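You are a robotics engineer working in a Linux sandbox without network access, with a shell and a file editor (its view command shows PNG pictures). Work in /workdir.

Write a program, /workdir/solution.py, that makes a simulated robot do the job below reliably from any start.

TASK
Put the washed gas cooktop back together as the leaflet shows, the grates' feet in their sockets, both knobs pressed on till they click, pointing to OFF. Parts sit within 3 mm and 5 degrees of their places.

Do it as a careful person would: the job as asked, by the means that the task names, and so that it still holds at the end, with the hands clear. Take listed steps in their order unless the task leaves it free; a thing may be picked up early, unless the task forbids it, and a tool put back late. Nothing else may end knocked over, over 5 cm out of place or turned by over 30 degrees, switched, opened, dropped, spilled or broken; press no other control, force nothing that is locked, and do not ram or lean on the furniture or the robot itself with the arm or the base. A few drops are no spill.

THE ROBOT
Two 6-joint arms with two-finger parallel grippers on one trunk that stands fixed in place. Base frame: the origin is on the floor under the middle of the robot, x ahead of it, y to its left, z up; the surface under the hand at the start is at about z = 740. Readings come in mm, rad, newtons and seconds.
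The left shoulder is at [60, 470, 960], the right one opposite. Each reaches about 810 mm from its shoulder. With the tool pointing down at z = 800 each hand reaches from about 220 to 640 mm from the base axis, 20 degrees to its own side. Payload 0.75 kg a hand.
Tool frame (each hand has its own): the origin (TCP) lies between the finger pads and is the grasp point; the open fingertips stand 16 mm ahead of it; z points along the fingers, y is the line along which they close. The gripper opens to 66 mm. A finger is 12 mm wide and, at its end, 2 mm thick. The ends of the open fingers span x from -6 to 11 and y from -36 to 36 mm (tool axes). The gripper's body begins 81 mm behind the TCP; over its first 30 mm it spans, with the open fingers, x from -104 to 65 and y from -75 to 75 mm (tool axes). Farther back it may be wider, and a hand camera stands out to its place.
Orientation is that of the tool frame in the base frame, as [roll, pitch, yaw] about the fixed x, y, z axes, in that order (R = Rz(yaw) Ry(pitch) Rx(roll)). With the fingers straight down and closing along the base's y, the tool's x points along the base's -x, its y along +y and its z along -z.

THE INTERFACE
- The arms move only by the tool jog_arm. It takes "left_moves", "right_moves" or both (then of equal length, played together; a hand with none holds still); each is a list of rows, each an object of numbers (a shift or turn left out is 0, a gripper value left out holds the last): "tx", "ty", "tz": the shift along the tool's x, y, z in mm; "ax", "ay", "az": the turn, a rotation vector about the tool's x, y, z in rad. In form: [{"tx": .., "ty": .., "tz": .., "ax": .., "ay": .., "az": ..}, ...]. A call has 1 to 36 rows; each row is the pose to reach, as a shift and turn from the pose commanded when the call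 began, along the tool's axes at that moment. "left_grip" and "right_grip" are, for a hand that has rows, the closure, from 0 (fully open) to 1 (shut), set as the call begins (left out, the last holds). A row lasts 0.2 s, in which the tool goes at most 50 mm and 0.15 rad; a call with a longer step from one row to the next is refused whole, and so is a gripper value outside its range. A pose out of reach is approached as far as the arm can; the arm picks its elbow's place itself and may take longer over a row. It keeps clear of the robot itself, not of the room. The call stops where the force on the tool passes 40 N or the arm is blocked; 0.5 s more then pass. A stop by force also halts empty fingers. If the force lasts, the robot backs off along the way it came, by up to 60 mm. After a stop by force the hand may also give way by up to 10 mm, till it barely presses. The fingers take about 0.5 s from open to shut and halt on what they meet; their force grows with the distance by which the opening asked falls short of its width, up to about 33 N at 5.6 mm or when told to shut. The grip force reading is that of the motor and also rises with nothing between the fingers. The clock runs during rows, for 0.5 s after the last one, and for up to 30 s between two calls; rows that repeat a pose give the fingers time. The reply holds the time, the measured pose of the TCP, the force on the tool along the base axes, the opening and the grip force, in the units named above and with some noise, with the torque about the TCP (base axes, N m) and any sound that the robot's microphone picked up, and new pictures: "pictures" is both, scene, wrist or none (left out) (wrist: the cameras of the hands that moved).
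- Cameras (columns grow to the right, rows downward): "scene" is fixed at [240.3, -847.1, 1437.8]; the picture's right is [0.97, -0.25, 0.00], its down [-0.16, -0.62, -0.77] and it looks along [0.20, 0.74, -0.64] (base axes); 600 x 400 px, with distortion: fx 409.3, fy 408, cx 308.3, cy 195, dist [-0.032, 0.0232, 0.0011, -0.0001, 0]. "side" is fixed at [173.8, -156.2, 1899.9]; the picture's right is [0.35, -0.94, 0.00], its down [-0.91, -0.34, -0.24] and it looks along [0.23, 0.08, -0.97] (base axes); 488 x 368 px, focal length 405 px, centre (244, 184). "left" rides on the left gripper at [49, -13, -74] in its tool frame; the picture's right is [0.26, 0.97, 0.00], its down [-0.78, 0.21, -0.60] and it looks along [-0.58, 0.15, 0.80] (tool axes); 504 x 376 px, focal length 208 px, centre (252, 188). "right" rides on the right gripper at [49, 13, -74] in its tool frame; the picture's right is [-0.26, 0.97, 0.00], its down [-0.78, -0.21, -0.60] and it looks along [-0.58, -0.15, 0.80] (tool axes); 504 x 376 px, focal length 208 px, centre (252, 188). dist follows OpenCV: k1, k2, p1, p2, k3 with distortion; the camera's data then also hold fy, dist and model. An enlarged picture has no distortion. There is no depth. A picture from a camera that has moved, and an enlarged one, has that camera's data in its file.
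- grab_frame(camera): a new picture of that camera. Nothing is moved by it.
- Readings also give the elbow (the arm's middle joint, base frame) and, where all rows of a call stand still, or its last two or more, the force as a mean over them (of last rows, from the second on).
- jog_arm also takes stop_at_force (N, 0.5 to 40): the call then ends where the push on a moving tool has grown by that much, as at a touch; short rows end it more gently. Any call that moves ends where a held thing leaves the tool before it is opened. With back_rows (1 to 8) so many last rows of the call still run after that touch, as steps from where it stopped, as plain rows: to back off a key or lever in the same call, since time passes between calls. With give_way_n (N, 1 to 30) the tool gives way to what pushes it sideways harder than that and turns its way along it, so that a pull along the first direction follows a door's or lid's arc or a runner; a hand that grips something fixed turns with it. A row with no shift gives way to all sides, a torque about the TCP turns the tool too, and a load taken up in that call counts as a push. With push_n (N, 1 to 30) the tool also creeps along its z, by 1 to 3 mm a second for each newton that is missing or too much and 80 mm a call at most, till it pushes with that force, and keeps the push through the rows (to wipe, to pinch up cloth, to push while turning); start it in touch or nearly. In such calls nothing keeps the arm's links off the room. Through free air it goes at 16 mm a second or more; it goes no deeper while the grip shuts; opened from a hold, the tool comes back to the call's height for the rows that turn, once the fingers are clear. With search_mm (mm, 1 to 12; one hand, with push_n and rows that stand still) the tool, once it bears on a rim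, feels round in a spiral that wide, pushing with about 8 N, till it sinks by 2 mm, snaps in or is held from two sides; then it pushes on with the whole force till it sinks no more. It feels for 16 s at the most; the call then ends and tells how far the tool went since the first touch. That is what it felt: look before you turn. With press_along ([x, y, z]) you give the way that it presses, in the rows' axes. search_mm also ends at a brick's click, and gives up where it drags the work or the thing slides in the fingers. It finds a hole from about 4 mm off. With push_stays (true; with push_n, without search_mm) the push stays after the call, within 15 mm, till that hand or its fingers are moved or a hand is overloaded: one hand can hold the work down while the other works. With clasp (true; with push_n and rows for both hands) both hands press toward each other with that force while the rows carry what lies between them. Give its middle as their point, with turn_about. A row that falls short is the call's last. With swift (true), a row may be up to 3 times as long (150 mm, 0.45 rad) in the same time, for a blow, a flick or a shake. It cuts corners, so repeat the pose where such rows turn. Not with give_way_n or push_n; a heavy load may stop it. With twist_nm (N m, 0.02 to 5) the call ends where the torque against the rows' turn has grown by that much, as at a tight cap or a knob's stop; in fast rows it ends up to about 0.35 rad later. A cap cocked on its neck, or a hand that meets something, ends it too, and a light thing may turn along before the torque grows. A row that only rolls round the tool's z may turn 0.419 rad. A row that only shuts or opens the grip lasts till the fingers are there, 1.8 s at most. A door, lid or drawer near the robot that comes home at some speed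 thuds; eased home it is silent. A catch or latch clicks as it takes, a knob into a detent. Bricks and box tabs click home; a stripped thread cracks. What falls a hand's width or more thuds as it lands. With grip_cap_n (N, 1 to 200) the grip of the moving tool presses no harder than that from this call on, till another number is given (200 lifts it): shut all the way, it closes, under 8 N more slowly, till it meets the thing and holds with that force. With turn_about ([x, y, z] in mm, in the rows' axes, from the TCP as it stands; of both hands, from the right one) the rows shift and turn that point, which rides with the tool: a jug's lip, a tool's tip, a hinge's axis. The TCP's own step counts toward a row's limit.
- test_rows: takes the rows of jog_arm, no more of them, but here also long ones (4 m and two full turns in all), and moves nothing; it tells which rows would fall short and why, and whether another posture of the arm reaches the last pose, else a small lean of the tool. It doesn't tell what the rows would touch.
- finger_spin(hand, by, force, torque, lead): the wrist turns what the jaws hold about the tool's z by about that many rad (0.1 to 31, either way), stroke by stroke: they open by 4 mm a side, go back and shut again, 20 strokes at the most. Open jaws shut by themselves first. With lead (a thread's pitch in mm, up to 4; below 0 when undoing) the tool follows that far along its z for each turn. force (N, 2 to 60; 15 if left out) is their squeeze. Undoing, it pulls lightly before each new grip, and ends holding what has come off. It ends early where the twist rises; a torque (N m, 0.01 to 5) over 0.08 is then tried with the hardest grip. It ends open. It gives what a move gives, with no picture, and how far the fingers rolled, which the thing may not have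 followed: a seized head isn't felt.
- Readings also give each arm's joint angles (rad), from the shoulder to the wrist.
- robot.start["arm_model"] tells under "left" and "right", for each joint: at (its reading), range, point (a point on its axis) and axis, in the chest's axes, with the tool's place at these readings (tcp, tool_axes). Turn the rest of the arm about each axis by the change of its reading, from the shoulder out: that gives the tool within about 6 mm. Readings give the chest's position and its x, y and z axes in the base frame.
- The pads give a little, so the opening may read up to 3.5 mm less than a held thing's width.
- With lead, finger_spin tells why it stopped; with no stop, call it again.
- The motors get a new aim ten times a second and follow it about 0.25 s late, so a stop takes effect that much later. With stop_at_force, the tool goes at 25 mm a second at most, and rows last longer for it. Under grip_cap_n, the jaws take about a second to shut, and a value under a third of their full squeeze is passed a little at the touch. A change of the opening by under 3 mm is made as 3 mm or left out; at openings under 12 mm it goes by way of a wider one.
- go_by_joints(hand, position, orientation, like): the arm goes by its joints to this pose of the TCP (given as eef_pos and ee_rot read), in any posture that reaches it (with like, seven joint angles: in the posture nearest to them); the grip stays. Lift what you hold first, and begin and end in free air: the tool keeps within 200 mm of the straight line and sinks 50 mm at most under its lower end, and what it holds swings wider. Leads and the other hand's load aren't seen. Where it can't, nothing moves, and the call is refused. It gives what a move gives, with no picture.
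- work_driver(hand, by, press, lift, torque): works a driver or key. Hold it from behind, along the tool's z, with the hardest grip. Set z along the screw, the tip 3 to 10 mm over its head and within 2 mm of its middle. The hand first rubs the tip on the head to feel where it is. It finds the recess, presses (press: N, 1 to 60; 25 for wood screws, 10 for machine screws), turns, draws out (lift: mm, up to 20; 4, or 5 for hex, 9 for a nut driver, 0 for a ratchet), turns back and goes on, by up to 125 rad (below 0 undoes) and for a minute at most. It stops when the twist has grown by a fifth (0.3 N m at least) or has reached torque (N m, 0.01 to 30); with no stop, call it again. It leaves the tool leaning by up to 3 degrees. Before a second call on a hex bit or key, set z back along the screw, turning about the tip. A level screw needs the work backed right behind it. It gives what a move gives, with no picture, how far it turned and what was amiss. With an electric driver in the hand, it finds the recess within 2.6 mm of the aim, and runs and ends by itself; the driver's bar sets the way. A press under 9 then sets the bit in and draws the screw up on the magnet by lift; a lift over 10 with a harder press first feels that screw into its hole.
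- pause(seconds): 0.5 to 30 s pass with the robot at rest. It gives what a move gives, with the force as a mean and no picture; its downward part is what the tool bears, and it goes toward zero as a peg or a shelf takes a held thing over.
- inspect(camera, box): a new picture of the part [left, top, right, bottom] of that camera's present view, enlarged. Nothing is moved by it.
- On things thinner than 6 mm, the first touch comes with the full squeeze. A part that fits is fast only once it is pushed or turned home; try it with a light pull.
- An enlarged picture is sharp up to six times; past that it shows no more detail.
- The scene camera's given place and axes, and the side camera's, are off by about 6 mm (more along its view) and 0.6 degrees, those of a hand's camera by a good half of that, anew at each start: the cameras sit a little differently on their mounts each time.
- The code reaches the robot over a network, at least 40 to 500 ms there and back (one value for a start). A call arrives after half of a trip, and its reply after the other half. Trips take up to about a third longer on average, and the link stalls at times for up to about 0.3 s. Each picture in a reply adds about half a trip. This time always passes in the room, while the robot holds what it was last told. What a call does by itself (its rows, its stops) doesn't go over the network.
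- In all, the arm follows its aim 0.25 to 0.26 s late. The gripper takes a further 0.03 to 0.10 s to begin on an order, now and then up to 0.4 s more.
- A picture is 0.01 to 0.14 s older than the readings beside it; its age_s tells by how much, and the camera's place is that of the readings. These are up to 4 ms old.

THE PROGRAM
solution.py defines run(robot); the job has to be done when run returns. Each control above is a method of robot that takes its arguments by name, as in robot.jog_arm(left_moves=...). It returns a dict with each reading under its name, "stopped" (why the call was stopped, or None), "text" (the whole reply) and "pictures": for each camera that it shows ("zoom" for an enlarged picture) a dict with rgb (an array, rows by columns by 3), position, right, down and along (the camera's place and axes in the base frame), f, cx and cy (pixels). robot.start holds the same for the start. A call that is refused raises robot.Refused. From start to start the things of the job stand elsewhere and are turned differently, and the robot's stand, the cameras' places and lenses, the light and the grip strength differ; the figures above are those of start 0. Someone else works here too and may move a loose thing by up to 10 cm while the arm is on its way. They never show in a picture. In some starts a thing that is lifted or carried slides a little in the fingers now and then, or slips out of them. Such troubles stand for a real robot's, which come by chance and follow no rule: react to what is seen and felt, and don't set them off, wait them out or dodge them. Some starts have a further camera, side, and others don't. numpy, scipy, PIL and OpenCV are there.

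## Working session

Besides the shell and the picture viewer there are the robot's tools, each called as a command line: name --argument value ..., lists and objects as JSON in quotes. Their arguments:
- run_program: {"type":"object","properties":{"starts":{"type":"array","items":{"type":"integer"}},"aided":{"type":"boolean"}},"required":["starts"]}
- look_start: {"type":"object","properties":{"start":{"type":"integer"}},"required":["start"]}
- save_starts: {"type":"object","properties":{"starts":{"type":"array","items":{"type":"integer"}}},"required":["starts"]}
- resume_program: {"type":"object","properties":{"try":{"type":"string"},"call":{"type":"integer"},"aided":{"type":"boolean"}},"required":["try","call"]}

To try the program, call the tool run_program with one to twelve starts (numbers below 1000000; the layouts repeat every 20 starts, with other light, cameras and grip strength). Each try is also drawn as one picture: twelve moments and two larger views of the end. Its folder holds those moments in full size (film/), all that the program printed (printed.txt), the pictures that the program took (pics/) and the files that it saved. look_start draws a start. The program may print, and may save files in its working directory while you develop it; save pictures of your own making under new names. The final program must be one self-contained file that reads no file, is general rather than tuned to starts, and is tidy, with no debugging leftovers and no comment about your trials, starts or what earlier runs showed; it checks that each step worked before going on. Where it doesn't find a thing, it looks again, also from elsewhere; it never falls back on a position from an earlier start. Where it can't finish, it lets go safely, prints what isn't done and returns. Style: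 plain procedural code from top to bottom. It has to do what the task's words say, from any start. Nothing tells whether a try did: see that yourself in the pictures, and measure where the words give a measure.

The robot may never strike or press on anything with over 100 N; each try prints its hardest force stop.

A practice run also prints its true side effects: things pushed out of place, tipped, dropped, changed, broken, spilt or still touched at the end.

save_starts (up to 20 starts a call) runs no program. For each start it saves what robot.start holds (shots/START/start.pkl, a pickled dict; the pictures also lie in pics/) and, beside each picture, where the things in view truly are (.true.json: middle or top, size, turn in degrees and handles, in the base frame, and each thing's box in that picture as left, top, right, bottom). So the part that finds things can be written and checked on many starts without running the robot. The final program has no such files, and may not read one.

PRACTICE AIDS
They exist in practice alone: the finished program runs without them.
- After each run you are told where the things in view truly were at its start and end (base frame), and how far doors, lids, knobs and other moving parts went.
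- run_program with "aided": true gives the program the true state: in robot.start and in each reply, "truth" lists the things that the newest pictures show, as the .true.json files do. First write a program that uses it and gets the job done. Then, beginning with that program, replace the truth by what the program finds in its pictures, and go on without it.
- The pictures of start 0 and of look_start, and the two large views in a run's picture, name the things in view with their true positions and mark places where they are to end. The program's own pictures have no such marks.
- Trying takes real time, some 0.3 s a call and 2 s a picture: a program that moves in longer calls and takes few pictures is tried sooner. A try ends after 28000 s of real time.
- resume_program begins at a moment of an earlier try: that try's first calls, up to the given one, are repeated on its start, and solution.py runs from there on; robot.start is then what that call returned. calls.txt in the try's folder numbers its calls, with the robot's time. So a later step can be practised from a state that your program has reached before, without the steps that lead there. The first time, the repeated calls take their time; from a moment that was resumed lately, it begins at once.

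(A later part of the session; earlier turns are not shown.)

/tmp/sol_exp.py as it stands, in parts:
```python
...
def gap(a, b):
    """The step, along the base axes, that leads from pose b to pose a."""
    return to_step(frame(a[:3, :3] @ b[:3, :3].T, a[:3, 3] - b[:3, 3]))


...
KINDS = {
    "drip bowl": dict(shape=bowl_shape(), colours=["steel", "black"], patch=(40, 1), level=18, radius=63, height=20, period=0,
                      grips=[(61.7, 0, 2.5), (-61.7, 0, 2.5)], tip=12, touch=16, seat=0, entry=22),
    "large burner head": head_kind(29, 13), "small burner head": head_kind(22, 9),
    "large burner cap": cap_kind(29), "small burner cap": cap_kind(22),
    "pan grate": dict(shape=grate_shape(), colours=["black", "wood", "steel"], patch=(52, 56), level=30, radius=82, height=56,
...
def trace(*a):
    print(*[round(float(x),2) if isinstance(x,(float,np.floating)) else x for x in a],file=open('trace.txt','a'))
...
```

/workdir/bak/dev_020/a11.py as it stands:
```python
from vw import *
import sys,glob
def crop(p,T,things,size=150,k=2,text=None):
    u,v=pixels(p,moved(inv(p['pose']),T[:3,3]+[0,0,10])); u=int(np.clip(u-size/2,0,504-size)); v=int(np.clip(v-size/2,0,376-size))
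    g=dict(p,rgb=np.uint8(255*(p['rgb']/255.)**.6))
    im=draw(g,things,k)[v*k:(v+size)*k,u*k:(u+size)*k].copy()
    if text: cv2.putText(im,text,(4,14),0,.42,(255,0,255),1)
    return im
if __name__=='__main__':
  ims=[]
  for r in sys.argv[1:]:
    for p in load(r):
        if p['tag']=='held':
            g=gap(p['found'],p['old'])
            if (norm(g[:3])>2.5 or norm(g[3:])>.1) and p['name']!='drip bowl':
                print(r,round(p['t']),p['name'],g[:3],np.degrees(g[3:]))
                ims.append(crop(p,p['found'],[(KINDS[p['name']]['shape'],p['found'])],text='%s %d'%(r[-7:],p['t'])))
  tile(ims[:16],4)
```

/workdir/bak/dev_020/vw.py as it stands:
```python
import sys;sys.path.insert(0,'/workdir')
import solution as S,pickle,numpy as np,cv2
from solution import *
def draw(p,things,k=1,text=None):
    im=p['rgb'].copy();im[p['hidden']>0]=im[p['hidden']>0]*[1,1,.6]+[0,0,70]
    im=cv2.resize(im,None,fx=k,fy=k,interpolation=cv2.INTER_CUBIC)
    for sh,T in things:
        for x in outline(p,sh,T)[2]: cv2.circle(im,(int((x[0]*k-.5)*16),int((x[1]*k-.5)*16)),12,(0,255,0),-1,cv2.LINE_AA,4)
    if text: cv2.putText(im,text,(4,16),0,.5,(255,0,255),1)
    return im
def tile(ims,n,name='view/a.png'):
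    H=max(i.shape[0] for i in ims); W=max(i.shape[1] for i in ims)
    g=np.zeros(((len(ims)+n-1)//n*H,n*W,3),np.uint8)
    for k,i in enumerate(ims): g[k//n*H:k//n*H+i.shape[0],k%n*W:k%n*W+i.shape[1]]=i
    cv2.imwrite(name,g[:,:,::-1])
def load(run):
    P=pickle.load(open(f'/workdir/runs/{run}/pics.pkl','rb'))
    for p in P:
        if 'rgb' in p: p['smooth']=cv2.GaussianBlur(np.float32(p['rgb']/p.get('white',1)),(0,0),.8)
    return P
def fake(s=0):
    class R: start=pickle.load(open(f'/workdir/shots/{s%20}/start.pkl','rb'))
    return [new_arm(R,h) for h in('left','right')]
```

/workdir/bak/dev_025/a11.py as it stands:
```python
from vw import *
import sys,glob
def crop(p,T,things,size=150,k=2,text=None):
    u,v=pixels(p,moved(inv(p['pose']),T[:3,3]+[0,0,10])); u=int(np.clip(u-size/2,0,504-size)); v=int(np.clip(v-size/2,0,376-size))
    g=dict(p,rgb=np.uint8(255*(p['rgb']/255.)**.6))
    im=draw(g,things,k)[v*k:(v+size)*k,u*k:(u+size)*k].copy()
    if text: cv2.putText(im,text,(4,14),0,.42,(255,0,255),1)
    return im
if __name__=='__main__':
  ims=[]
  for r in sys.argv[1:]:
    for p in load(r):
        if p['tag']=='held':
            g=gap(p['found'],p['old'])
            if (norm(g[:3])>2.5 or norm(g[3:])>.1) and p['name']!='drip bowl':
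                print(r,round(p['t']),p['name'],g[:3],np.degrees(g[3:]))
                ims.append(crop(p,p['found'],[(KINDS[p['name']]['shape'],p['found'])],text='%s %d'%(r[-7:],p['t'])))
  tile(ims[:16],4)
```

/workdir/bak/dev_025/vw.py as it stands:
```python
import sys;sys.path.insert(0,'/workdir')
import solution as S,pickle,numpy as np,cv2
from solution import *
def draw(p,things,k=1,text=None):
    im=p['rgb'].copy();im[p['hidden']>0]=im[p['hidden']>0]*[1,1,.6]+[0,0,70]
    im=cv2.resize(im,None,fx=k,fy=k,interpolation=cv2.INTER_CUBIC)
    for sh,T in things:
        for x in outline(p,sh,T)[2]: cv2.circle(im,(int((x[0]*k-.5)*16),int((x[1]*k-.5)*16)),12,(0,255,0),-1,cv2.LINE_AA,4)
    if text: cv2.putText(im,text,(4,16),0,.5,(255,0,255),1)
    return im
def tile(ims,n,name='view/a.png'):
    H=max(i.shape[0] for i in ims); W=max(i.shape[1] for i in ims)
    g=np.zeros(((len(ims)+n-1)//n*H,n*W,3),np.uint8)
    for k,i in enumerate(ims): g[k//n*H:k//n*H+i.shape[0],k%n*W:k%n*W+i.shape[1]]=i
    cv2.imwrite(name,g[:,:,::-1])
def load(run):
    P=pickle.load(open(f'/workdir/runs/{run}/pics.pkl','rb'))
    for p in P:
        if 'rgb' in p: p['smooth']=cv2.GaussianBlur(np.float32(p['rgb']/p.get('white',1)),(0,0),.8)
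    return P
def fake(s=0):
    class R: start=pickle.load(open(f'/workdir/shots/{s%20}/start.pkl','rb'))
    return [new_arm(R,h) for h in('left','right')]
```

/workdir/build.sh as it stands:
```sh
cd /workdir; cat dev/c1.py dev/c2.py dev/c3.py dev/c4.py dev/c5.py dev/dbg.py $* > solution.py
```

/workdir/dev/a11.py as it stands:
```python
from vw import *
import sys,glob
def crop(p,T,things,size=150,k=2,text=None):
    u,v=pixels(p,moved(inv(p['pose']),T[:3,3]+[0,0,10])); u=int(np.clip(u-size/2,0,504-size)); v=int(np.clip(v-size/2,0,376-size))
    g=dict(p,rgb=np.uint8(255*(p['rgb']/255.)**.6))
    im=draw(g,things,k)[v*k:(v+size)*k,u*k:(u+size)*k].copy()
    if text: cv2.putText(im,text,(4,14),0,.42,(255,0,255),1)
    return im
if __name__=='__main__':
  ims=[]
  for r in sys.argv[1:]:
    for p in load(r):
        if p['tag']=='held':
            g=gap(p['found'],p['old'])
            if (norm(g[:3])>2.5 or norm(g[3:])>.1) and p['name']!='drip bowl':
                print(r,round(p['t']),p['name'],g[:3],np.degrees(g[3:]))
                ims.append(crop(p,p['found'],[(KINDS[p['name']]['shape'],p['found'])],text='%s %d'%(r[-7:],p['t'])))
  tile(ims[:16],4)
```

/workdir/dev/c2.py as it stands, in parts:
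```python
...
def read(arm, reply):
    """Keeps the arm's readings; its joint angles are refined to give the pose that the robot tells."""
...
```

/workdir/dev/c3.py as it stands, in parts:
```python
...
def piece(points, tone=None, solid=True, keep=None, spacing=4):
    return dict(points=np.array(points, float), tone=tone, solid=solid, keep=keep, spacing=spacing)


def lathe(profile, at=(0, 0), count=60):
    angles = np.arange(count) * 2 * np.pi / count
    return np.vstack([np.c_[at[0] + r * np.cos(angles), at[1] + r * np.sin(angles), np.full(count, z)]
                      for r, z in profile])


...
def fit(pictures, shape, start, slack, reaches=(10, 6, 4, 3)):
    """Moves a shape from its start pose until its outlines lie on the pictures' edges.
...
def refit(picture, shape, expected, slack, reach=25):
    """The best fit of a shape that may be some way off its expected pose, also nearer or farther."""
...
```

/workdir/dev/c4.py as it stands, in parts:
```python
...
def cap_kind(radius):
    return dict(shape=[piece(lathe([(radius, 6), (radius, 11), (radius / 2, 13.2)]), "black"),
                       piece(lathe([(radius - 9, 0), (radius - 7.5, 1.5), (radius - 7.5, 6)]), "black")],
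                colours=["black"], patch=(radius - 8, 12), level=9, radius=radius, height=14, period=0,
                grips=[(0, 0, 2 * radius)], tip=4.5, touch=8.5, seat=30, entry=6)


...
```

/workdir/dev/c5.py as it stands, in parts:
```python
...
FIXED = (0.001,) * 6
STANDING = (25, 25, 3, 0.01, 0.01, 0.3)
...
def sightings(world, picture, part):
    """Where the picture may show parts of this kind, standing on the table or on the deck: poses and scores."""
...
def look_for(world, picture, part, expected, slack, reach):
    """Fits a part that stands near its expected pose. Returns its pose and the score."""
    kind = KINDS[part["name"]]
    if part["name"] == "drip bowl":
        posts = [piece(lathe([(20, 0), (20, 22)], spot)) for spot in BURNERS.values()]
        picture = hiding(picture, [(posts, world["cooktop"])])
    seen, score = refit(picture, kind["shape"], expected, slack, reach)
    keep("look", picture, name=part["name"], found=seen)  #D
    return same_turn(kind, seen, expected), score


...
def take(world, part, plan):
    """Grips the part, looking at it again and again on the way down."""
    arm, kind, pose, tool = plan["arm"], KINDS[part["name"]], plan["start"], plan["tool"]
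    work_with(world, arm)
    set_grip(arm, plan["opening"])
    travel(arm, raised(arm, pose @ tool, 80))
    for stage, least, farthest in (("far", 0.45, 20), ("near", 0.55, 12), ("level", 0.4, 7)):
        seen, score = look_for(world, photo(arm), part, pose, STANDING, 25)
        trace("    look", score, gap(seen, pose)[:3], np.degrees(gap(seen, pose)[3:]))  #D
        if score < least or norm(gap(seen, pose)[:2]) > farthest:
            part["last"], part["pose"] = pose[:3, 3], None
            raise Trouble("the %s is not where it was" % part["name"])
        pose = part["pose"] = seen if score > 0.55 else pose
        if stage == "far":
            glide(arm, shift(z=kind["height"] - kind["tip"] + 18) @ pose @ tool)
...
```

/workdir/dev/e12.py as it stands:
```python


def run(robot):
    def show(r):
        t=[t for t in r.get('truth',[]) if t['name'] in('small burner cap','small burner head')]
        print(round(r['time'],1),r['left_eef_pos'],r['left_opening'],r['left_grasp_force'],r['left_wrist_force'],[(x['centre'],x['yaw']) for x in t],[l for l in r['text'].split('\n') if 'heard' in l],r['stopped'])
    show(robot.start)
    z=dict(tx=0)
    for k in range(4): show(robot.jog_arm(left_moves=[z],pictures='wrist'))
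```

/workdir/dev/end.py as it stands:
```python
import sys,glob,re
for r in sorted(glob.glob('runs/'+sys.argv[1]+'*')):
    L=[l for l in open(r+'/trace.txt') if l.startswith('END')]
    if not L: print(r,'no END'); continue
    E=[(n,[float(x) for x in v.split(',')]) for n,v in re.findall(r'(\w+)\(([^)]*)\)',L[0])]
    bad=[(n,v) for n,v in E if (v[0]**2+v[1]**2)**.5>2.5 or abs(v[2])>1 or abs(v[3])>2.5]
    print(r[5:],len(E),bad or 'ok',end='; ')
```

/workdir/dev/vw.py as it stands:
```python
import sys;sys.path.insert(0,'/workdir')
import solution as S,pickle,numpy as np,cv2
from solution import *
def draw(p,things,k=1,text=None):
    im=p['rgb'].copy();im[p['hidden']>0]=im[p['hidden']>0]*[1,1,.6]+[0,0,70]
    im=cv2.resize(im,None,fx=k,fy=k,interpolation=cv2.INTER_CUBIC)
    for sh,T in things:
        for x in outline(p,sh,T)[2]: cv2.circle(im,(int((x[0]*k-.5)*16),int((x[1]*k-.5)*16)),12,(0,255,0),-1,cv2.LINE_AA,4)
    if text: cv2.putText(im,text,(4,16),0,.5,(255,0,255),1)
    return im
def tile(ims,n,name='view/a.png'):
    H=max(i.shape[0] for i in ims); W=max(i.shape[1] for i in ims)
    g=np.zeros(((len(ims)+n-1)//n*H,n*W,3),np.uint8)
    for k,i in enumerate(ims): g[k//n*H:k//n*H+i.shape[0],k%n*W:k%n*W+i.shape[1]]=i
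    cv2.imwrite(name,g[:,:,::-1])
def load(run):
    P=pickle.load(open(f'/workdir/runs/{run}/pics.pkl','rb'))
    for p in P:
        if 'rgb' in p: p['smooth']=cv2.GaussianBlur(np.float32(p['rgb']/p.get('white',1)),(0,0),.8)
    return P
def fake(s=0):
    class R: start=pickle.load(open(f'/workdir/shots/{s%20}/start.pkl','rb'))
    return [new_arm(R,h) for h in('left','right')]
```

run_program --starts '[64,67,68,69,70,71,72,73,74,75,76,77]' --aided true

```text
start 64: the program ran to its end; ended at 1207 s after 462 calls; force stops 0; side effects: none; picture: runs/033_start64/film.png
truly, at the start (base frame, mm): gas cooktop middle [533.0, 70.0, 782.0], turned -91.0 degrees; drip bowl middle [338.0, 355.0, 750.0], turned -90.0 degrees; large burner head middle [318.0, -101.0, 753.0], turned -95.0 degrees; large burner cap middle [280.0, 146.0, 747.0], turned 171.0 degrees; pan grate middle [520.0, 370.0, 768.0], turned -90.0 degrees; drip bowl middle [324.0, -283.0, 750.0], turned -100.0 degrees; small burner head middle [334.0, 467.0, 753.0], turned -119.0 degrees; small burner cap middle [310.0, -17.0, 747.0], turned 1.0 degrees; pan grate middle [574.0, -291.0, 768.0], turned -32.0 degrees; burner knob middle [559.0, 513.0, 753.0], turned -93.0 degrees; burner knob middle [311.0, -459.0, 753.0], turned -65.0 degrees
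truly, at the end (base frame, mm): gas cooktop middle [533.0, 70.0, 782.0], turned -91.0 degrees; drip bowl middle [554.0, 170.0, 812.0], turned -178.0 degrees; large burner head middle [553.0, 170.0, 825.0], turned -65.0 degrees; large burner cap middle [553.0, 170.0, 839.0], turned -115.0 degrees; pan grate middle [554.0, 169.0, 830.0], turned -91.0 degrees; drip bowl middle [549.0, -30.0, 812.0], turned 168.0 degrees; small burner head middle [549.0, -30.0, 825.0], turned -77.0 degrees; small burner cap middle [549.0, -30.0, 839.0], turned -45.0 degrees; pan grate middle [549.0, -30.0, 830.0], turned -1.0 degrees; burner knob middle [426.0, 172.0, 817.0], turned -92.0 degrees; burner knob middle [422.0, -28.0, 817.0], turned -91.0 degrees
Trying again: the small burner head is not where it was.
The cooktop is put together.

start 67: the program ran to its end; ended at 1698 s after 577 calls; force stops 0; side effects: none; picture: runs/033_start67/film.png
truly, at the start (base frame, mm): gas cooktop middle [575.0, -49.0, 782.0], turned -83.0 degrees; drip bowl middle [393.0, 269.0, 750.0], turned -99.0 degrees; large burner head middle [313.0, -186.0, 753.0], turned -39.0 degrees; large burner cap middle [361.0, 15.0, 747.0], turned -79.0 degrees; pan grate middle [526.0, 448.0, 768.0], turned -83.0 degrees; drip bowl middle [416.0, -400.0, 750.0], turned 71.0 degrees; small burner head middle [361.0, 112.0, 753.0], turned 140.0 degrees; small burner cap middle [339.0, -59.0, 747.0], turned -84.0 degrees; pan grate middle [680.0, -377.0, 768.0], turned -102.0 degrees; burner knob middle [323.0, 412.0, 753.0], turned -29.0 degrees; burner knob middle [491.0, -556.0, 753.0], turned 6.0 degrees
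truly, at the end (base frame, mm): gas cooktop middle [575.0, -49.0, 782.0], turned -83.0 degrees; drip bowl middle [582.0, 53.0, 812.0], turned -19.0 degrees; large burner head middle [581.0, 53.0, 825.0], turned 9.0 degrees; large burner cap middle [581.0, 53.0, 839.0], turned -97.0 degrees; pan grate middle [580.0, 54.0, 830.0], turned -173.0 degrees; drip bowl middle [605.0, -144.0, 812.0], turned -172.0 degrees; small burner head middle [606.0, -146.0, 825.0], turned 122.0 degrees; small burner cap middle [606.0, -146.0, 839.0], turned -144.0 degrees; pan grate middle [604.0, -146.0, 830.0], turned -173.0 degrees; burner knob middle [455.0, 38.0, 817.0], turned -83.0 degrees; burner knob middle [479.0, -161.0, 817.0], turned -83.0 degrees
Trying again: the large burner head has slipped out of the fingers.
Trying again: the pan grate has slipped out of the fingers.
The cooktop is put together.

start 68: the program ran to its end; ended at 1088 s after 454 calls; force stops 0; side effects: none; picture: runs/033_start68/film.png
truly, at the start (base frame, mm): gas cooktop middle [507.0, 17.0, 782.0], turned -87.0 degrees; drip bowl middle [319.0, 316.0, 750.0], turned -81.0 degrees; large burner head middle [294.0, -122.0, 753.0], turned -80.0 degrees; large burner cap middle [290.0, 42.0, 747.0], turned -52.0 degrees; pan grate middle [577.0, 394.0, 768.0], turned -92.0 degrees; drip bowl middle [344.0, -369.0, 750.0], turned 23.0 degrees; small burner head middle [393.0, 447.0, 753.0], turned 104.0 degrees; small burner cap middle [303.0, -239.0, 747.0], turned -77.0 degrees; pan grate middle [672.0, -365.0, 768.0], turned -176.0 degrees; burner knob middle [322.0, 474.0, 753.0], turned -156.0 degrees; burner knob middle [317.0, -524.0, 753.0], turned 104.0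 degrees
truly, at the end (base frame, mm): gas cooktop middle [507.0, 17.0, 782.0], turned -87.0 degrees; drip bowl middle [519.0, 118.0, 812.0], turned -166.0 degrees; large burner head middle [519.0, 117.0, 825.0], turned -44.0 degrees; large burner cap middle [519.0, 118.0, 839.0], turned -14.0 degrees; pan grate middle [520.0, 117.0, 830.0], turned -87.0 degrees; drip bowl middle [531.0, -83.0, 812.0], turned 134.0 degrees; small burner head middle [531.0, -82.0, 825.0], turned -70.0 degrees; small burner cap middle [531.0, -82.0, 839.0], turned -146.0 degrees; pan grate middle [530.0, -83.0, 830.0], turned -177.0 degrees; burner knob middle [393.0, 110.0, 817.0], turned -86.0 degrees; burner knob middle [404.0, -89.0, 817.0], turned -86.0 degrees
The cooktop is put together.

start 69: the program ran to its end; ended at 1177 s after 492 calls; force stops 0; side effects: none; picture: runs/033_start69/film.png
truly, at the start (base frame, mm): gas cooktop middle [569.0, 17.0, 782.0], turned -88.0 degrees; drip bowl middle [391.0, 311.0, 750.0], turned -94.0 degrees; large burner head middle [369.0, -161.0, 753.0], turned 27.0 degrees; large burner cap middle [344.0, 88.0, 747.0], turned -93.0 degrees; pan grate middle [630.0, 419.0, 768.0], turned 123.0 degrees; drip bowl middle [382.0, -306.0, 750.0], turned -103.0 degrees; small burner head middle [436.0, 429.0, 753.0], turned 22.0 degrees; small burner cap middle [374.0, -42.0, 747.0], turned 16.0 degrees; pan grate middle [595.0, -319.0, 768.0], turned -66.0 degrees; burner knob middle [364.0, 490.0, 753.0], turned 88.0 degrees; burner knob middle [354.0, -471.0, 753.0], turned -25.0 degrees
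truly, at the end (base frame, mm): gas cooktop middle [569.0, 17.0, 782.0], turned -88.0 degrees; drip bowl middle [583.0, 117.0, 812.0], turned -17.0 degrees; large burner head middle [583.0, 118.0, 825.0], turned 76.0 degrees; large burner cap middle [583.0, 118.0, 839.0], turned -105.0 degrees; pan grate middle [583.0, 117.0, 830.0], turned 92.0 degrees; drip bowl middle [591.0, -81.0, 812.0], turned -11.0 degrees; small burner head middle [590.0, -82.0, 825.0], turned -70.0 degrees; small burner cap middle [591.0, -81.0, 839.0], turned 35.0 degrees; pan grate middle [591.0, -81.0, 830.0], turned -88.0 degrees; burner knob middle [456.0, 113.0, 817.0], turned -88.0 degrees; burner knob middle [464.0, -87.0, 817.0], turned -88.0 degrees
The cooktop is put together.

start 70: the program ran to its end; ended at 1388 s after 560 calls; force stops 0; side effects: none; picture: runs/033_start70/film.png
truly, at the start (base frame, mm): gas cooktop middle [547.0, -47.0, 782.0], turned -87.0 degrees; drip bowl middle [367.0, 253.0, 750.0], turned -91.0 degrees; large burner head middle [402.0, -391.0, 753.0], turned -151.0 degrees; large burner cap middle [342.0, -263.0, 747.0], turned 120.0 degrees; pan grate middle [749.0, 288.0, 768.0], turned -92.0 degrees; drip bowl middle [397.0, -596.0, 750.0], turned -23.0 degrees; small burner head middle [305.0, 99.0, 753.0], turned -56.0 degrees; small burner cap middle [334.0, -56.0, 747.0], turned -179.0 degrees; pan grate middle [656.0, -467.0, 768.0], turned 35.0 degrees; burner knob middle [326.0, 409.0, 753.0], turned 138.0 degrees; burner knob middle [606.0, -299.0, 753.0], turned -126.0 degrees
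truly, at the end (base frame, mm): gas cooktop middle [547.0, -47.0, 782.0], turned -87.0 degrees; drip bowl middle [561.0, 55.0, 812.0], turned -8.0 degrees; large burner head middle [561.0, 54.0, 825.0], turned -69.0 degrees; large burner cap middle [562.0, 54.0, 839.0], turned 135.0 degrees; pan grate middle [559.0, 54.0, 830.0], turned -87.0 degrees; drip bowl middle [570.0, -146.0, 812.0], turned 111.0 degrees; small burner head middle [570.0, -145.0, 825.0], turned -93.0 degrees; small burner cap middle [571.0, -145.0, 839.0], turned -178.0 degrees; pan grate middle [570.0, -145.0, 830.0], turned 93.0 degrees; burner knob middle [433.0, 48.0, 817.0], turned -87.0 degrees; burner knob middle [443.0, -152.0, 817.0], turned -87.0 degrees
The cooktop is put together.

start 71: the program ran to its end; ended at 1182 s after 462 calls; force stops 0; side effects: none; picture: runs/033_start71/film.png
truly, at the start (base frame, mm): gas cooktop middle [537.0, -8.0, 782.0], turned -99.0 degrees; drip bowl middle [323.0, 292.0, 750.0], turned -90.0 degrees; large burner head middle [317.0, -180.0, 753.0], turned -111.0 degrees; large burner cap middle [313.0, 80.0, 747.0], turned 1.0 degrees; pan grate middle [552.0, 351.0, 768.0], turned 35.0 degrees; drip bowl middle [363.0, -348.0, 750.0], turned -72.0 degrees; small burner head middle [299.0, 179.0, 753.0], turned 15.0 degrees; small burner cap middle [292.0, 9.0, 747.0], turned 175.0 degrees; pan grate middle [627.0, -381.0, 768.0], turned 110.0 degrees; burner knob middle [287.0, 505.0, 753.0], turned -13.0 degrees; burner knob middle [407.0, -471.0, 753.0], turned 101.0 degrees
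truly, at the end (base frame, mm): gas cooktop middle [537.0, -8.0, 782.0], turned -99.0 degrees; drip bowl middle [571.0, 89.0, 812.0], turned 169.0 degrees; large burner head middle [571.0, 88.0, 825.0], turned -118.0 degrees; large burner cap middle [572.0, 87.0, 839.0], turned 66.0 degrees; pan grate middle [570.0, 88.0, 830.0], turned 81.0 degrees; drip bowl middle [541.0, -110.0, 812.0], turned 25.0 degrees; small burner head middle [539.0, -110.0, 825.0], turned -50.0 degrees; small burner cap middle [540.0, -110.0, 839.0], turned 138.0 degrees; pan grate middle [540.0, -109.0, 830.0], turned 171.0 degrees; burner knob middle [445.0, 107.0, 817.0], turned -99.0 degrees; burner knob middle [414.0, -91.0, 817.0], turned -98.0 degrees
The cooktop is put together.

start 72: the program ran to its end; ended at 1312 s after 493 calls; force stops 0; side effects: none; picture: runs/033_start72/film.png
truly, at the start (base frame, mm): gas cooktop middle [514.0, 2.0, 782.0], turned -87.0 degrees; drip bowl middle [348.0, 336.0, 750.0], turned 89.0 degrees; large burner head middle [297.0, -171.0, 753.0], turned -87.0 degrees; large burner cap middle [298.0, 88.0, 747.0], turned -72.0 degrees; pan grate middle [569.0, 425.0, 768.0], turned 112.0 degrees; drip bowl middle [363.0, -357.0, 750.0], turned 176.0 degrees; small burner head middle [282.0, 469.0, 753.0], turned -75.0 degrees; small burner cap middle [295.0, 8.0, 747.0], turned 9.0 degrees; pan grate middle [557.0, -332.0, 768.0], turned -102.0 degrees; burner knob middle [372.0, 455.0, 753.0], turned 8.0 degrees; burner knob middle [393.0, -478.0, 753.0], turned 83.0 degrees
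truly, at the end (base frame, mm): gas cooktop middle [514.0, 2.0, 782.0], turned -87.0 degrees; drip bowl middle [526.0, 103.0, 812.0], turned 164.0 degrees; large burner head middle [526.0, 103.0, 825.0], turned -79.0 degrees; large burner cap middle [527.0, 102.0, 839.0], turned -25.0 degrees; pan grate middle [528.0, 103.0, 830.0], turned 93.0 degrees; drip bowl middle [537.0, -98.0, 812.0], turned -76.0 degrees; small burner head middle [538.0, -97.0, 825.0], turned 171.0 degrees; small burner cap middle [538.0, -97.0, 839.0], turned -48.0 degrees; pan grate middle [536.0, -97.0, 830.0], turned -87.0 degrees; burner knob middle [400.0, 96.0, 817.0], turned -87.0 degrees; burner knob middle [410.0, -103.0, 817.0], turned -87.0 degrees
The cooktop is put together.

start 73: the program ran to its end; ended at 1337 s after 512 calls; force stops 0; side effects: none; picture: runs/033_start73/film.png
truly, at the start (base frame, mm): gas cooktop middle [532.0, -59.0, 782.0], turned -84.0 degrees; drip bowl middle [320.0, 243.0, 750.0], turned 88.0 degrees; large burner head middle [293.0, -241.0, 753.0], turned -92.0 degrees; large burner cap middle [319.0, 76.0, 747.0], turned 106.0 degrees; pan grate middle [544.0, 343.0, 768.0], turned 62.0 degrees; drip bowl middle [372.0, -359.0, 750.0], turned -88.0 degrees; small burner head middle [373.0, 366.0, 753.0], turned -93.0 degrees; small burner cap middle [319.0, -138.0, 747.0], turned -6.0 degrees; pan grate middle [562.0, -403.0, 768.0], turned -5.0 degrees; burner knob middle [360.0, 433.0, 753.0], turned 169.0 degrees; burner knob middle [343.0, -512.0, 753.0], turned 70.0 degrees
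truly, at the end (base frame, mm): gas cooktop middle [532.0, -59.0, 782.0], turned -84.0 degrees; drip bowl middle [540.0, 41.0, 812.0], turned -171.0 degrees; large burner head middle [540.0, 42.0, 825.0], turned -159.0 degrees; large burner cap middle [540.0, 41.0, 839.0], turned 81.0 degrees; pan grate middle [539.0, 42.0, 830.0], turned 96.0 degrees; drip bowl middle [560.0, -156.0, 812.0], turned 0.0 degrees; small burner head middle [561.0, -156.0, 825.0], turned -166.0 degrees; small burner cap middle [562.0, -156.0, 839.0], turned 23.0 degrees; pan grate middle [561.0, -156.0, 830.0], turned 6.0 degrees; burner knob middle [413.0, 28.0, 817.0], turned -84.0 degrees; burner knob middle [435.0, -170.0, 817.0], turned -83.0 degrees
The cooktop is put together.

start 74: the program ran to its end; ended at 1220 s after 507 calls; force stops 0; side effects: none; picture: runs/033_start74/film.png
truly, at the start (base frame, mm): gas cooktop middle [586.0, 24.0, 782.0], turned -92.0 degrees; drip bowl middle [396.0, 343.0, 750.0], turned -135.0 degrees; large burner head middle [350.0, -139.0, 753.0], turned -94.0 degrees; large burner cap middle [326.0, 60.0, 747.0], turned 7.0 degrees; pan grate middle [619.0, 394.0, 768.0], turned -137.0 degrees; drip bowl middle [413.0, -328.0, 750.0], turned -68.0 degrees; small burner head middle [392.0, 176.0, 753.0], turned -147.0 degrees; small burner cap middle [332.0, -59.0, 747.0], turned 20.0 degrees; pan grate middle [648.0, -307.0, 768.0], turned -88.0 degrees; burner knob middle [357.0, 544.0, 753.0], turned -95.0 degrees; burner knob middle [367.0, -448.0, 753.0], turned -12.0 degrees
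truly, at the end (base frame, mm): gas cooktop middle [586.0, 24.0, 782.0], turned -92.0 degrees; drip bowl middle [607.0, 123.0, 812.0], turned -64.0 degrees; large burner head middle [607.0, 124.0, 825.0], turned -58.0 degrees; large burner cap middle [608.0, 123.0, 839.0], turned 80.0 degrees; pan grate middle [607.0, 124.0, 830.0], turned 178.0 degrees; drip bowl middle [601.0, -75.0, 812.0], turned -140.0 degrees; small burner head middle [600.0, -77.0, 825.0], turned -146.0 degrees; small burner cap middle [600.0, -76.0, 839.0], turned -36.0 degrees; pan grate middle [600.0, -76.0, 830.0], turned -92.0 degrees; burner knob middle [480.0, 128.0, 817.0], turned -92.0 degrees; burner knob middle [473.0, -72.0, 817.0], turned -91.0 degrees
Trying again: the large burner cap has slipped out of the fingers.
The cooktop is put together.

start 75: the program ran to its end; ended at 1032 s after 419 calls; force stops 0; side effects: none; picture: runs/033_start75/film.png
truly, at the start (base frame, mm): gas cooktop middle [524.0, -4.0, 782.0], turned -87.0 degrees; drip bowl middle [379.0, 308.0, 750.0], turned -93.0 degrees; large burner head middle [299.0, -158.0, 753.0], turned -67.0 degrees; large burner cap middle [311.0, 46.0, 747.0], turned -84.0 degrees; pan grate middle [609.0, 379.0, 768.0], turned -18.0 degrees; drip bowl middle [423.0, -323.0, 750.0], turned 99.0 degrees; small burner head middle [303.0, 170.0, 753.0], turned -81.0 degrees; small burner cap middle [317.0, -31.0, 747.0], turned -102.0 degrees; pan grate middle [607.0, -398.0, 768.0], turned -95.0 degrees; burner knob middle [279.0, 436.0, 753.0], turned 19.0 degrees; burner knob middle [398.0, -452.0, 753.0], turned 36.0 degrees
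truly, at the end (base frame, mm): gas cooktop middle [524.0, -4.0, 782.0], turned -87.0 degrees; drip bowl middle [537.0, 98.0, 812.0], turned 175.0 degrees; large burner head middle [536.0, 97.0, 825.0], turned -4.0 degrees; large burner cap middle [537.0, 97.0, 839.0], turned -96.0 degrees; pan grate middle [537.0, 97.0, 830.0], turned -87.0 degrees; drip bowl middle [547.0, -102.0, 812.0], turned 22.0 degrees; small burner head middle [547.0, -102.0, 825.0], turned -154.0 degrees; small burner cap middle [547.0, -103.0, 839.0], turned -97.0 degrees; pan grate middle [547.0, -104.0, 830.0], turned -87.0 degrees; burner knob middle [410.0, 90.0, 817.0], turned -87.0 degrees; burner knob middle [420.0, -109.0, 817.0], turned -87.0 degrees
The cooktop is put together.

start 76: the program ran to its end; ended at 1279 s after 485 calls; force stops 0; side effects: none; picture: runs/033_start76/film.png
truly, at the start (base frame, mm): gas cooktop middle [523.0, 0.0, 782.0], turned -93.0 degrees; drip bowl middle [361.0, 315.0, 750.0], turned -84.0 degrees; large burner head middle [302.0, -150.0, 753.0], turned -63.0 degrees; large burner cap middle [318.0, 38.0, 747.0], turned -105.0 degrees; pan grate middle [653.0, 378.0, 768.0], turned 28.0 degrees; drip bowl middle [362.0, -311.0, 750.0], turned -117.0 degrees; small burner head middle [285.0, 154.0, 753.0], turned -17.0 degrees; small burner cap middle [290.0, -66.0, 747.0], turned 169.0 degrees; pan grate middle [576.0, -363.0, 768.0], turned 59.0 degrees; burner knob middle [483.0, 320.0, 753.0], turned 56.0 degrees; burner knob middle [409.0, -495.0, 753.0], turned 149.0 degrees
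truly, at the end (base frame, mm): gas cooktop middle [523.0, 0.0, 782.0], turned -93.0 degrees; drip bowl middle [546.0, 98.0, 812.0], turned 165.0 degrees; large burner head middle [545.0, 99.0, 825.0], turned -3.0 degrees; large burner cap middle [545.0, 99.0, 839.0], turned -111.0 degrees; pan grate middle [546.0, 99.0, 830.0], turned -3.0 degrees; drip bowl middle [536.0, -101.0, 812.0], turned -14.0 degrees; small burner head middle [536.0, -100.0, 825.0], turned -92.0 degrees; small burner cap middle [536.0, -100.0, 839.0], turned 119.0 degrees; pan grate middle [535.0, -101.0, 830.0], turned 87.0 degrees; burner knob middle [419.0, 105.0, 817.0], turned -93.0 degrees; burner knob middle [409.0, -95.0, 817.0], turned -93.0 degrees
The cooktop is put together.

start 77: the program ran to its end; ended at 988 s after 411 calls; force stops 0; side effects: none; picture: runs/033_start77/film.png
truly, at the start (base frame, mm): gas cooktop middle [519.0, 37.0, 782.0], turned -89.0 degrees; drip bowl middle [350.0, 393.0, 750.0], turned -102.0 degrees; large burner head middle [284.0, -102.0, 753.0], turned -68.0 degrees; large burner cap middle [313.0, 66.0, 747.0], turned -83.0 degrees; pan grate middle [596.0, 472.0, 768.0], turned 141.0 degrees; drip bowl middle [379.0, -267.0, 750.0], turned -90.0 degrees; small burner head middle [291.0, 162.0, 753.0], turned -85.0 degrees; small burner cap middle [279.0, -11.0, 747.0], turned -60.0 degrees; pan grate middle [551.0, -280.0, 768.0], turned 173.0 degrees; burner knob middle [403.0, 562.0, 753.0], turned -166.0 degrees; burner knob middle [336.0, -427.0, 753.0], turned -93.0 degrees
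truly, at the end (base frame, mm): gas cooktop middle [519.0, 37.0, 782.0], turned -89.0 degrees; drip bowl middle [535.0, 137.0, 812.0], turned -41.0 degrees; large burner head middle [536.0, 138.0, 825.0], turned -21.0 degrees; large burner cap middle [537.0, 138.0, 839.0], turned -97.0 degrees; pan grate middle [537.0, 137.0, 830.0], turned 91.0 degrees; drip bowl middle [539.0, -62.0, 812.0], turned -15.0 degrees; small burner head middle [539.0, -63.0, 825.0], turned -145.0 degrees; small burner cap middle [539.0, -63.0, 839.0], turned -122.0 degrees; pan grate middle [540.0, -62.0, 830.0], turned -179.0 degrees; burner knob middle [409.0, 135.0, 817.0], turned -89.0 degrees; burner knob middle [412.0, -65.0, 817.0], turned -89.0 degrees
The cooktop is put together.
```

```bash
cd /workdir; cp -r dev bak/dev_033; python3 dev/end.py 033; echo; python3 dev/st.py 033 | grep -v -E "t[0-9]+ top [0-9.]+$" | cut -c1-200
```

```text
033_start64 10 ok; 033_start67 10 ok; 033_start68 10 ok; 033_start69 10 ok; 033_start70 10 ok; 033_start71 10 ok; 033_start72 10 ok; 033_start73 10 ok; 033_start74 10 ok; 033_start75 10 ok; 033_start76 10 ok; 033_start77 10 ok; 
64 small burner head r r c2 l26 seat t512 look [1.0, 0.05] TROUBLE the small burner head is not where it was 531.8
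64 large burner cap l l c1 l10 seat t668 look [0.89, 0.77, 0.65]
67 large burner head l r c11 l2 set down t369 ! 408 [] stopped in row 8 (right hand): the held thing left the tool;  TROUBLE the large burner head has slipped out of the fingers 407.5
67 pan grate r r c1 l22 seat t1071 ! 1107 [] stopped in row 16 (right hand): the held thing left the tool TROUBLE the pan grate has slipped out of the fingers 1107.4
69 large burner head l l c1 l26 seat t404 tries 2
71 drip bowl l l c2 l14 seat t230 placed [0.61, 0.58] top 0.61
71 large burner cap l l c2 l22 seat t630 look [0.79, 0.75, 0.49]
72 large burner head l l c4 l38 seat t376 tries 2
74 large burner cap l l c2 l22 seat t633 ! 674 ['heard: thud'] stopped in row 6 (left hand): the held thing lef TROUBLE the large burner cap has slipped out of the fingers 674.1
74 large burner cap l l c2 l22 seat t690 look [0.79, 0.76, 0.6] held 0.52
76 large burner cap l l c1 l18 seat t561 tries 2
76 burner knob l l c5 l2 seat t994 tries 2
77 small burner cap r r c1 l22 seat t555 look [0.96, 0.95, 0.68]
```

```bash
cd /workdir && cat > dev/a36.py <<'EOF'
from vw import *
from a11 import crop
import sys,glob
X=[]
for r in sorted(sum([glob.glob('runs/%s*'%a) for a in sys.argv[1:]],[])):
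    for p in load(r[5:]):
        if p['tag']=='look' and 'cap' in p['name']:
            sh=KINDS[p['name']]['shape']; s=fit([p],sh,p['found'],FIXED,(3,))[1]
            a=fit([p],[dict(x,tone='any') for x in sh],p['found'],FIXED,(3,))[1]
            if .3<s<.62 and not ('027_start66' in r): X.append((s,crop(p,p['found'],[(sh,p['found'])],size=170,text='%s %d %.2f any %.2f'%(r[-2:],p['t'],s,a))))
X.sort(key=lambda x:x[0]); print(len(X)); tile([x[1] for x in X[:8]],4)
EOF
python3 dev/a36.py 027 032 033
```

```text
11
```

View /workdir/view/a.png

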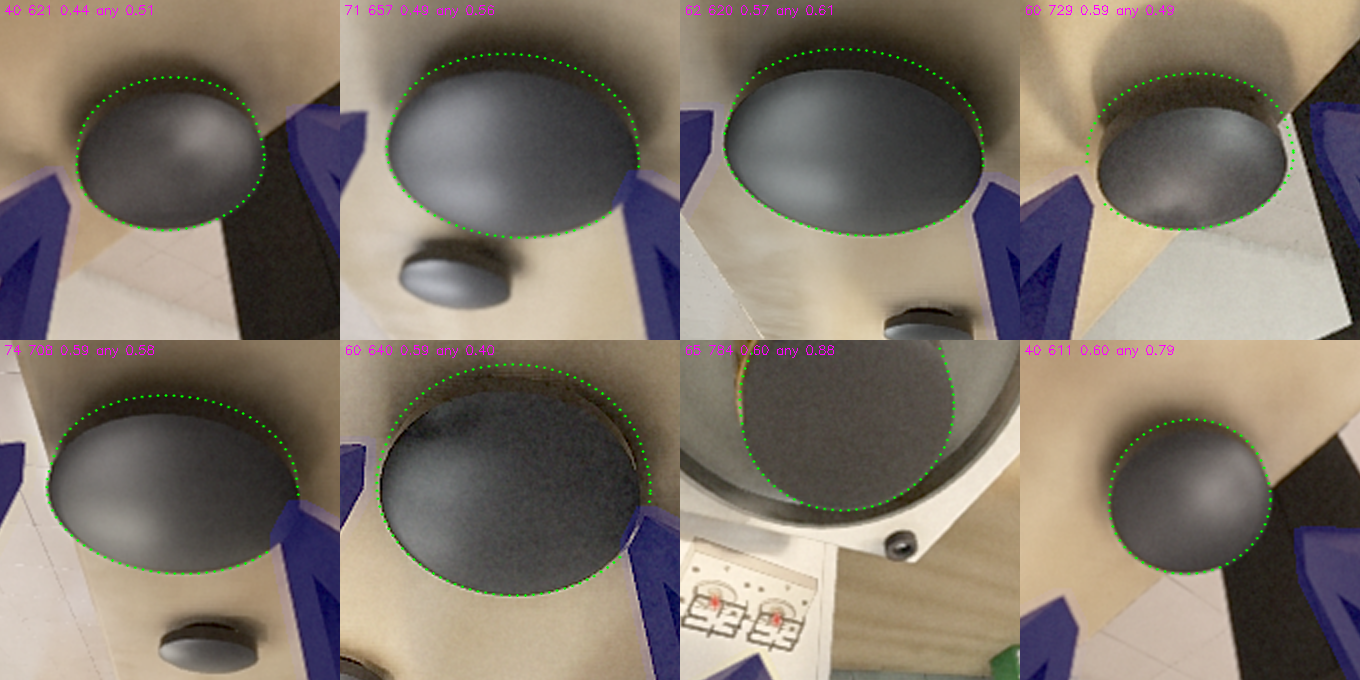

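```bash
cd /workdir && cat > dev/a37.py <<'EOF'
from vw import *
import sys,glob
from multiprocessing import Pool
def shapes(name):
    R=KINDS[name]['radius']; sh=KINDS[name]['shape']
    return [sh,sh+[piece(lathe([(R,11)]),'steel',False)],sh+[piece(lathe([(R-.5,11)]),'steel',False)],sh+[piece(lathe([(R-.5,11)]),'steel',False,spacing=8)]]
def job(r):
    P=[p for p in load(r) if p['tag'] in('look','held','top')]; out=[]
    for i,p in enumerate(P):
        if 'cap' not in p.get('name',''): continue
        if p['tag']=='look' and i>1 and all(x['tag']=='look' and x['name']==p['name'] for x in P[i-2:i]):
            o=[]
            for sh in shapes(p['name']):
                pose=P[i-2]['found']; G=[]
                for q in P[i-2:i+1]:
                    seen,s=refit(q,sh,pose,STANDING,25); G+=[s,norm(gap(seen,pose)[:3])]; pose=seen if s>.55 else pose
                o.append(G)
            out.append(('look',r,p['t'],o))
        elif p['tag']=='held':
            out.append(('held',r,p['t'],[[(f:=fit([p],sh,p['found'],(3,1,3,0.04,0.15,0.04),(4,3,3)))[1],norm(gap(f[0],p['found'])[:3])] for sh in shapes(p['name'])]))
        elif P[i-1]['tag']=='top':
            out.append(('seat',r,p['t'],[[(f:=refit(p,sh,p['found'],(3,3,2,.02,.02,.05),6))[1],norm(gap(f[0],p['found'])[:3])] for sh in shapes(p['name'])]))
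    return out
if __name__=='__main__':
    R=[r[5:] for a in sys.argv[1:] for r in sorted(glob.glob('runs/%s*'%a)) if '027_start66' not in r]
    O=sum(Pool(2).map(job,R),[])
    np.set_printoptions(precision=2)
    for t in('look','held','seat'):
        X=np.array([o[3] for o in O if o[0]==t]); print(t,len(X))
        for k in range(X.shape[1]): print('  score min/10/50',*np.percentile(X[:,k,::2],[0,10,50],axis=0).T,' move 50/90/max',*np.percentile(X[:,k,1::2],[50,90,100],axis=0).T)
EOF
python3 dev/a37.py 027 032 033
```

```text
look 75
  score min/10/50 [0.29 0.83 0.99] [0.02 0.8  0.95] [0.   0.63 0.91]  move 50/90/max [ 0.11  1.16 29.91] [ 0.49  0.96 20.53] [0.34 0.59 3.93]
  score min/10/50 [0.17 0.87 0.97] [0.06 0.84 0.96] [0.06 0.72 0.89]  move 50/90/max [ 0.17  1.48 23.96] [ 0.45  1.04 21.64] [ 0.33  0.52 19.74]
  score min/10/50 [0.11 0.85 0.93] [0.06 0.82 0.93] [0.05 0.69 0.87]  move 50/90/max [ 1.42  2.66 17.55] [ 0.77  1.59 23.51] [ 0.44  0.93 20.29]
  score min/10/50 [0.15 0.84 0.94] [0.05 0.79 0.92] [0.04 0.66 0.87]  move 50/90/max [ 0.66  2.51 25.52] [ 0.64  1.86 23.63] [ 0.37  0.92 19.79]
held 446
  score min/10/50 [0.39 0.6  0.88]  move 50/90/max [0.31 0.92 3.43]
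  score min/10/50 [0.43 0.6  0.82]  move 50/90/max [0.3  0.87 2.68]
  score min/10/50 [0.42 0.61 0.8 ]  move 50/90/max [0.41 1.29 3.88]
  score min/10/50 [0.31 0.6  0.81]  move 50/90/max [0.37 0.88 2.66]
seat 72
  score min/10/50 [0.62 0.89 0.98]  move 50/90/max [0.17 0.69 1.19]
  score min/10/50 [0.64 0.83 0.94]  move 50/90/max [0.21 0.95 3.13]
  score min/10/50 [0.61 0.79 0.9 ]  move 50/90/max [0.88 1.97 2.85]
  score min/10/50 [0.59 0.77 0.9 ]  move 50/90/max [0.48 1.43 4.24]
```

```bash
cd /workdir && cat >> dev/a37.py <<'EOF'
    for o in O:
        X=np.array(o[3])[:2]
        if o[0]=='look' and (X[:,::2].min()<.66 or X[:,3::2].max()>1.5) or o[0]=='seat' and (X[:,0].min()<.7 or X[:,1].max()>1.5): print(o[0],o[1],round(o[2]),*X)
EOF
python3 dev/a37.py 027 032 033 021 020 | tail -n +16
```

```text
look 027_start40 622 [0.64 0.42 0.62 0.84 0.44 0.36] [0.76 0.26 0.75 1.12 0.67 0.21]
look 027_start42 614 [0.89 1.16 0.73 1.25 0.6  0.62] [0.89 0.18 0.78 0.31 0.73 0.64]
seat 027_start42 672 [0.64 0.03] [0.71 0.34]
look 027_start42 717 [ 0.96  0.44  0.07 19.81  0.    0.  ] [ 0.97  0.05  0.06 17.33  0.07 19.74]
look 027_start42 720 [ 0.29 29.91  0.02 20.53  0.    0.  ] [ 0.17 23.96  0.09 21.64  0.06 18.32]
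seat 027_start42 788 [0.63 1.19] [0.64 3.13]
seat 027_start65 784 [0.62 0.05] [0.73 0.13]
look 032_start44 630 [0.92 0.48 0.87 0.45 0.63 0.56] [0.87 1.   0.9  0.29 0.74 0.5 ]
look 032_start60 641 [0.82 0.26 0.82 0.86 0.66 3.93] [0.85 0.59 0.88 0.22 0.75 0.45]
look 032_start60 730 [0.82 0.09 0.86 0.4  0.64 0.64] [0.89 0.53 0.87 0.45 0.78 0.5 ]
look 032_start62 620 [0.82 0.03 0.76 0.3  0.58 0.41] [0.87 0.13 0.83 0.28 0.75 0.27]
look 033_start64 700 [0.89 0.54 0.77 1.95 0.64 0.91] [0.84 1.68 0.79 0.56 0.64 0.55]
look 033_start71 657 [0.79 0.3  0.75 0.65 0.49 0.57] [0.85 0.3  0.75 0.75 0.65 0.49]
look 033_start74 708 [0.8  1.16 0.78 1.1  0.59 0.16] [0.85 0.03 0.79 0.12 0.72 0.11]
look 021_start21 634 [ 1.    0.06  0.78 16.38  0.    0.  ] [ 0.96  0.57  0.78 16.24  0.08 21.21]
look 021_start21 636 [0.86 0.23 0.   0.   0.   0.  ] [ 0.86  1.11  0.07 19.74  0.06 18.01]
look 021_start21 645 [1.   3.47 0.98 3.28 0.95 0.29] [0.97 0.19 0.99 0.26 0.91 0.22]
look 021_start25 738 [1.   0.12 0.96 0.38 0.82 0.34] [1.   0.14 0.98 0.36 0.65 0.31]
seat 021_start25 812 [0.66 0.07] [0.78 0.16]
look 021_start46 617 [ 1.    0.11  0.06 30.43  0.09 31.26] [ 0.98  0.1   0.05 17.84  0.08 28.38]
look 021_start46 618 [ 0.08 14.5   0.07 16.05  0.09 22.63] [ 0.1  15.84  0.08 11.33  0.11 18.77]
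look 020_start24 628 [1.   1.27 0.98 2.41 0.94 0.14] [0.97 4.24 0.97 0.45 0.89 0.35]
look 020_start26 676 [ 0.97  0.09  0.02 12.97  0.    0.  ] [ 0.96  0.12  0.06 10.47  0.08 13.68]
look 020_start26 678 [ 0.12 20.01  0.    0.    0.    0.  ] [ 0.15 22.31  0.08 13.47  0.05 12.  ]
look 020_start30 895 [0.91 0.04 0.86 0.45 0.62 0.34] [0.94 0.23 0.86 0.51 0.64 0.28]
```

```bash
cd /workdir && cat > dev/a38.py <<'EOF'
from vw import *
import sys,glob
from multiprocessing import Pool
S.trace=lambda *a:0
BASE={n:KINDS[n]['shape'] for n in KINDS}
def job(r):
    P=load(r); out=[]; T=[p for p in P if p['tag']=='truth'][0]
    for p in P:
        if p['tag']=='look': break
        if p['tag']!='survey': continue
        for name in('large burner cap','small burner cap'):
            t=[x['centre'] for x in T['truth'] if x['name']==name]
            if not t: continue
            o=[]
            for sh in (BASE[name],BASE[name]+[piece(lathe([(KINDS[name]['radius'],11)]),'steel',False)]):
                KINDS[name]['shape']=sh
                F=sightings(dict(cooktop=p['cooktop']),p,dict(name=name))
                o.append([max([s for x,s in F if norm(x[:2,3]-t[0][:2])<15],default=0),max([s for x,s in F if norm(x[:2,3]-t[0][:2])>=15],default=0)])
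            out.append((r,name,o))
    return out
if __name__=='__main__':
    R=[r[5:] for a in sys.argv[1:] for r in sorted(glob.glob('runs/%s*'%a))]
    O=sum(Pool(2).map(job,R),[]); np.set_printoptions(precision=2)
    X=np.array([o[2] for o in O]); print('true>.8',(X[:,:,0]>.8).sum(0),'true>.5',(X[:,:,0]>.5).sum(0),'false',np.sort(X[:,:,1],0)[-6:].T)
    B={}
    for r,n,o in O: B[r,n]=np.maximum(B.get((r,n),0),np.array(o)[:,0])
    print(np.sort(np.array(list(B.values())),0)[:10].T)
EOF
time python3 dev/a38.py 027 032 033
```

```text
true>.8 [162 160] true>.5 [162 161] false [[0.68 0.69 0.72 0.72 0.79 0.81]
 [0.82 0.82 0.83 0.85 0.86 0.9 ]]
[[1.   1.   1.   1.   1.   1.   1.   1.   1.   1.  ]
 [0.91 0.94 0.95 0.95 0.95 0.95 0.95 0.95 0.96 0.96]]
real	2m27.215s
user	3m57.481s
sys	0m32.375s
```

```bash
cd /workdir && python3 - <<'EOF'
import re,glob,pickle,numpy as np
from collections import defaultdict
T=defaultdict(list);F=defaultdict(list)
for r in sorted(glob.glob('runs/027*')+glob.glob('runs/03[23]*')+glob.glob('runs/02[01]*')):
    tr=[p for p in pickle.load(open(r+'/pics.pkl','rb')) if p['tag']=='truth'][0]['truth']
    import json
    al={}
    for l in open(r+'/trace.txt'):
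        if l.startswith('drip bowl'): break
        m=re.match(r'\s+seen (.*?) (\d+)\.0 ([\d.]+) ([\d.]+) \[(.*?)\] \S+ (\w+)',l)
        if not m: continue
        n,base,s,shown,p,col=m.groups(); s=float(s); p=np.array(p.split(),float); base=int(base)
        ok={'drip':['steel','black'],'head':['brass'],'cap':['black'],'grate':['black','wood','steel'],'knob':['red']}[n.split()[0] if 'drip' in n else n.split()[-1]]
        if col not in ok or float(shown)<(.4 if 'bowl' in n or 'grate' in n else .7) or abs(p[2]-base)>16: continue
        d=[np.linalg.norm(np.array(t['centre'][:2])-p[:2]) for t in tr if t['name']==n]
        near=min(tr,key=lambda t:np.linalg.norm(np.array(t['centre'][:2])-p[:2]))
        if d and min(d)<25: T[n].append(s)
        elif s>.72: F[n].append((s,r[-7:],base,p.round().astype(int).tolist(),near['name'][-9:],round(np.linalg.norm(np.array(near['centre'][:2])-p[:2])),len(d)))
for n in T:
    print(n,len(T[n]),(np.percentile(T[n],[0,5,25,50])*100).round())
    for f in sorted(F[n])[::-1][:6]: print('    ',f)
EOF
```

```text
drip bowl 151 [62. 72. 77. 84.]
large burner head 36 [ 95.  97.  98. 100.]
small burner head 36 [100. 100. 100. 100.]
large burner cap 36 [100. 100. 100. 100.]
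small burner cap 36 [ 96. 100. 100. 100.]
pan grate 230 [ 92.  99. 100. 100.]
     (0.78, 'start40', 740, [610, 280, 748], 'pan grate', 72, 2)
burner knob 122 [ 70.  79.  93. 100.]
```

```bash
cd /workdir && python3 - <<'EOF'
def sub(f,a,b):
    s=open(f).read(); assert s.count(a)==1,(f,a,s.count(a)); open(f,'w').write(s.replace(a,b))
sub('dev/c4.py','''                colours=["black"], patch=(radius - 8, 12), level=9,''','''                details=[piece(lathe([(radius, 11)]), "steel", False)],
                colours=["black"], patch=(radius - 8, 12), level=9,''')
sub('dev/c5.py','''    seen, score = refit(picture, kind["shape"], expected, slack, reach)
''','''    seen, score = refit(picture, kind["shape"] + kind.get("details", []), expected, slack, reach)
''')
sub('dev/c5.py','''("level", 0.4, 7)''','''("level", 0.33, 7)''')
sub('dev/e12.py','''left_moves=[z],pictures''','''left_moves=[z],left_grip=1,grip_cap_n=8,pictures''')
EOF
sh build.sh dev/e12.py
```

```text
(no output)
```

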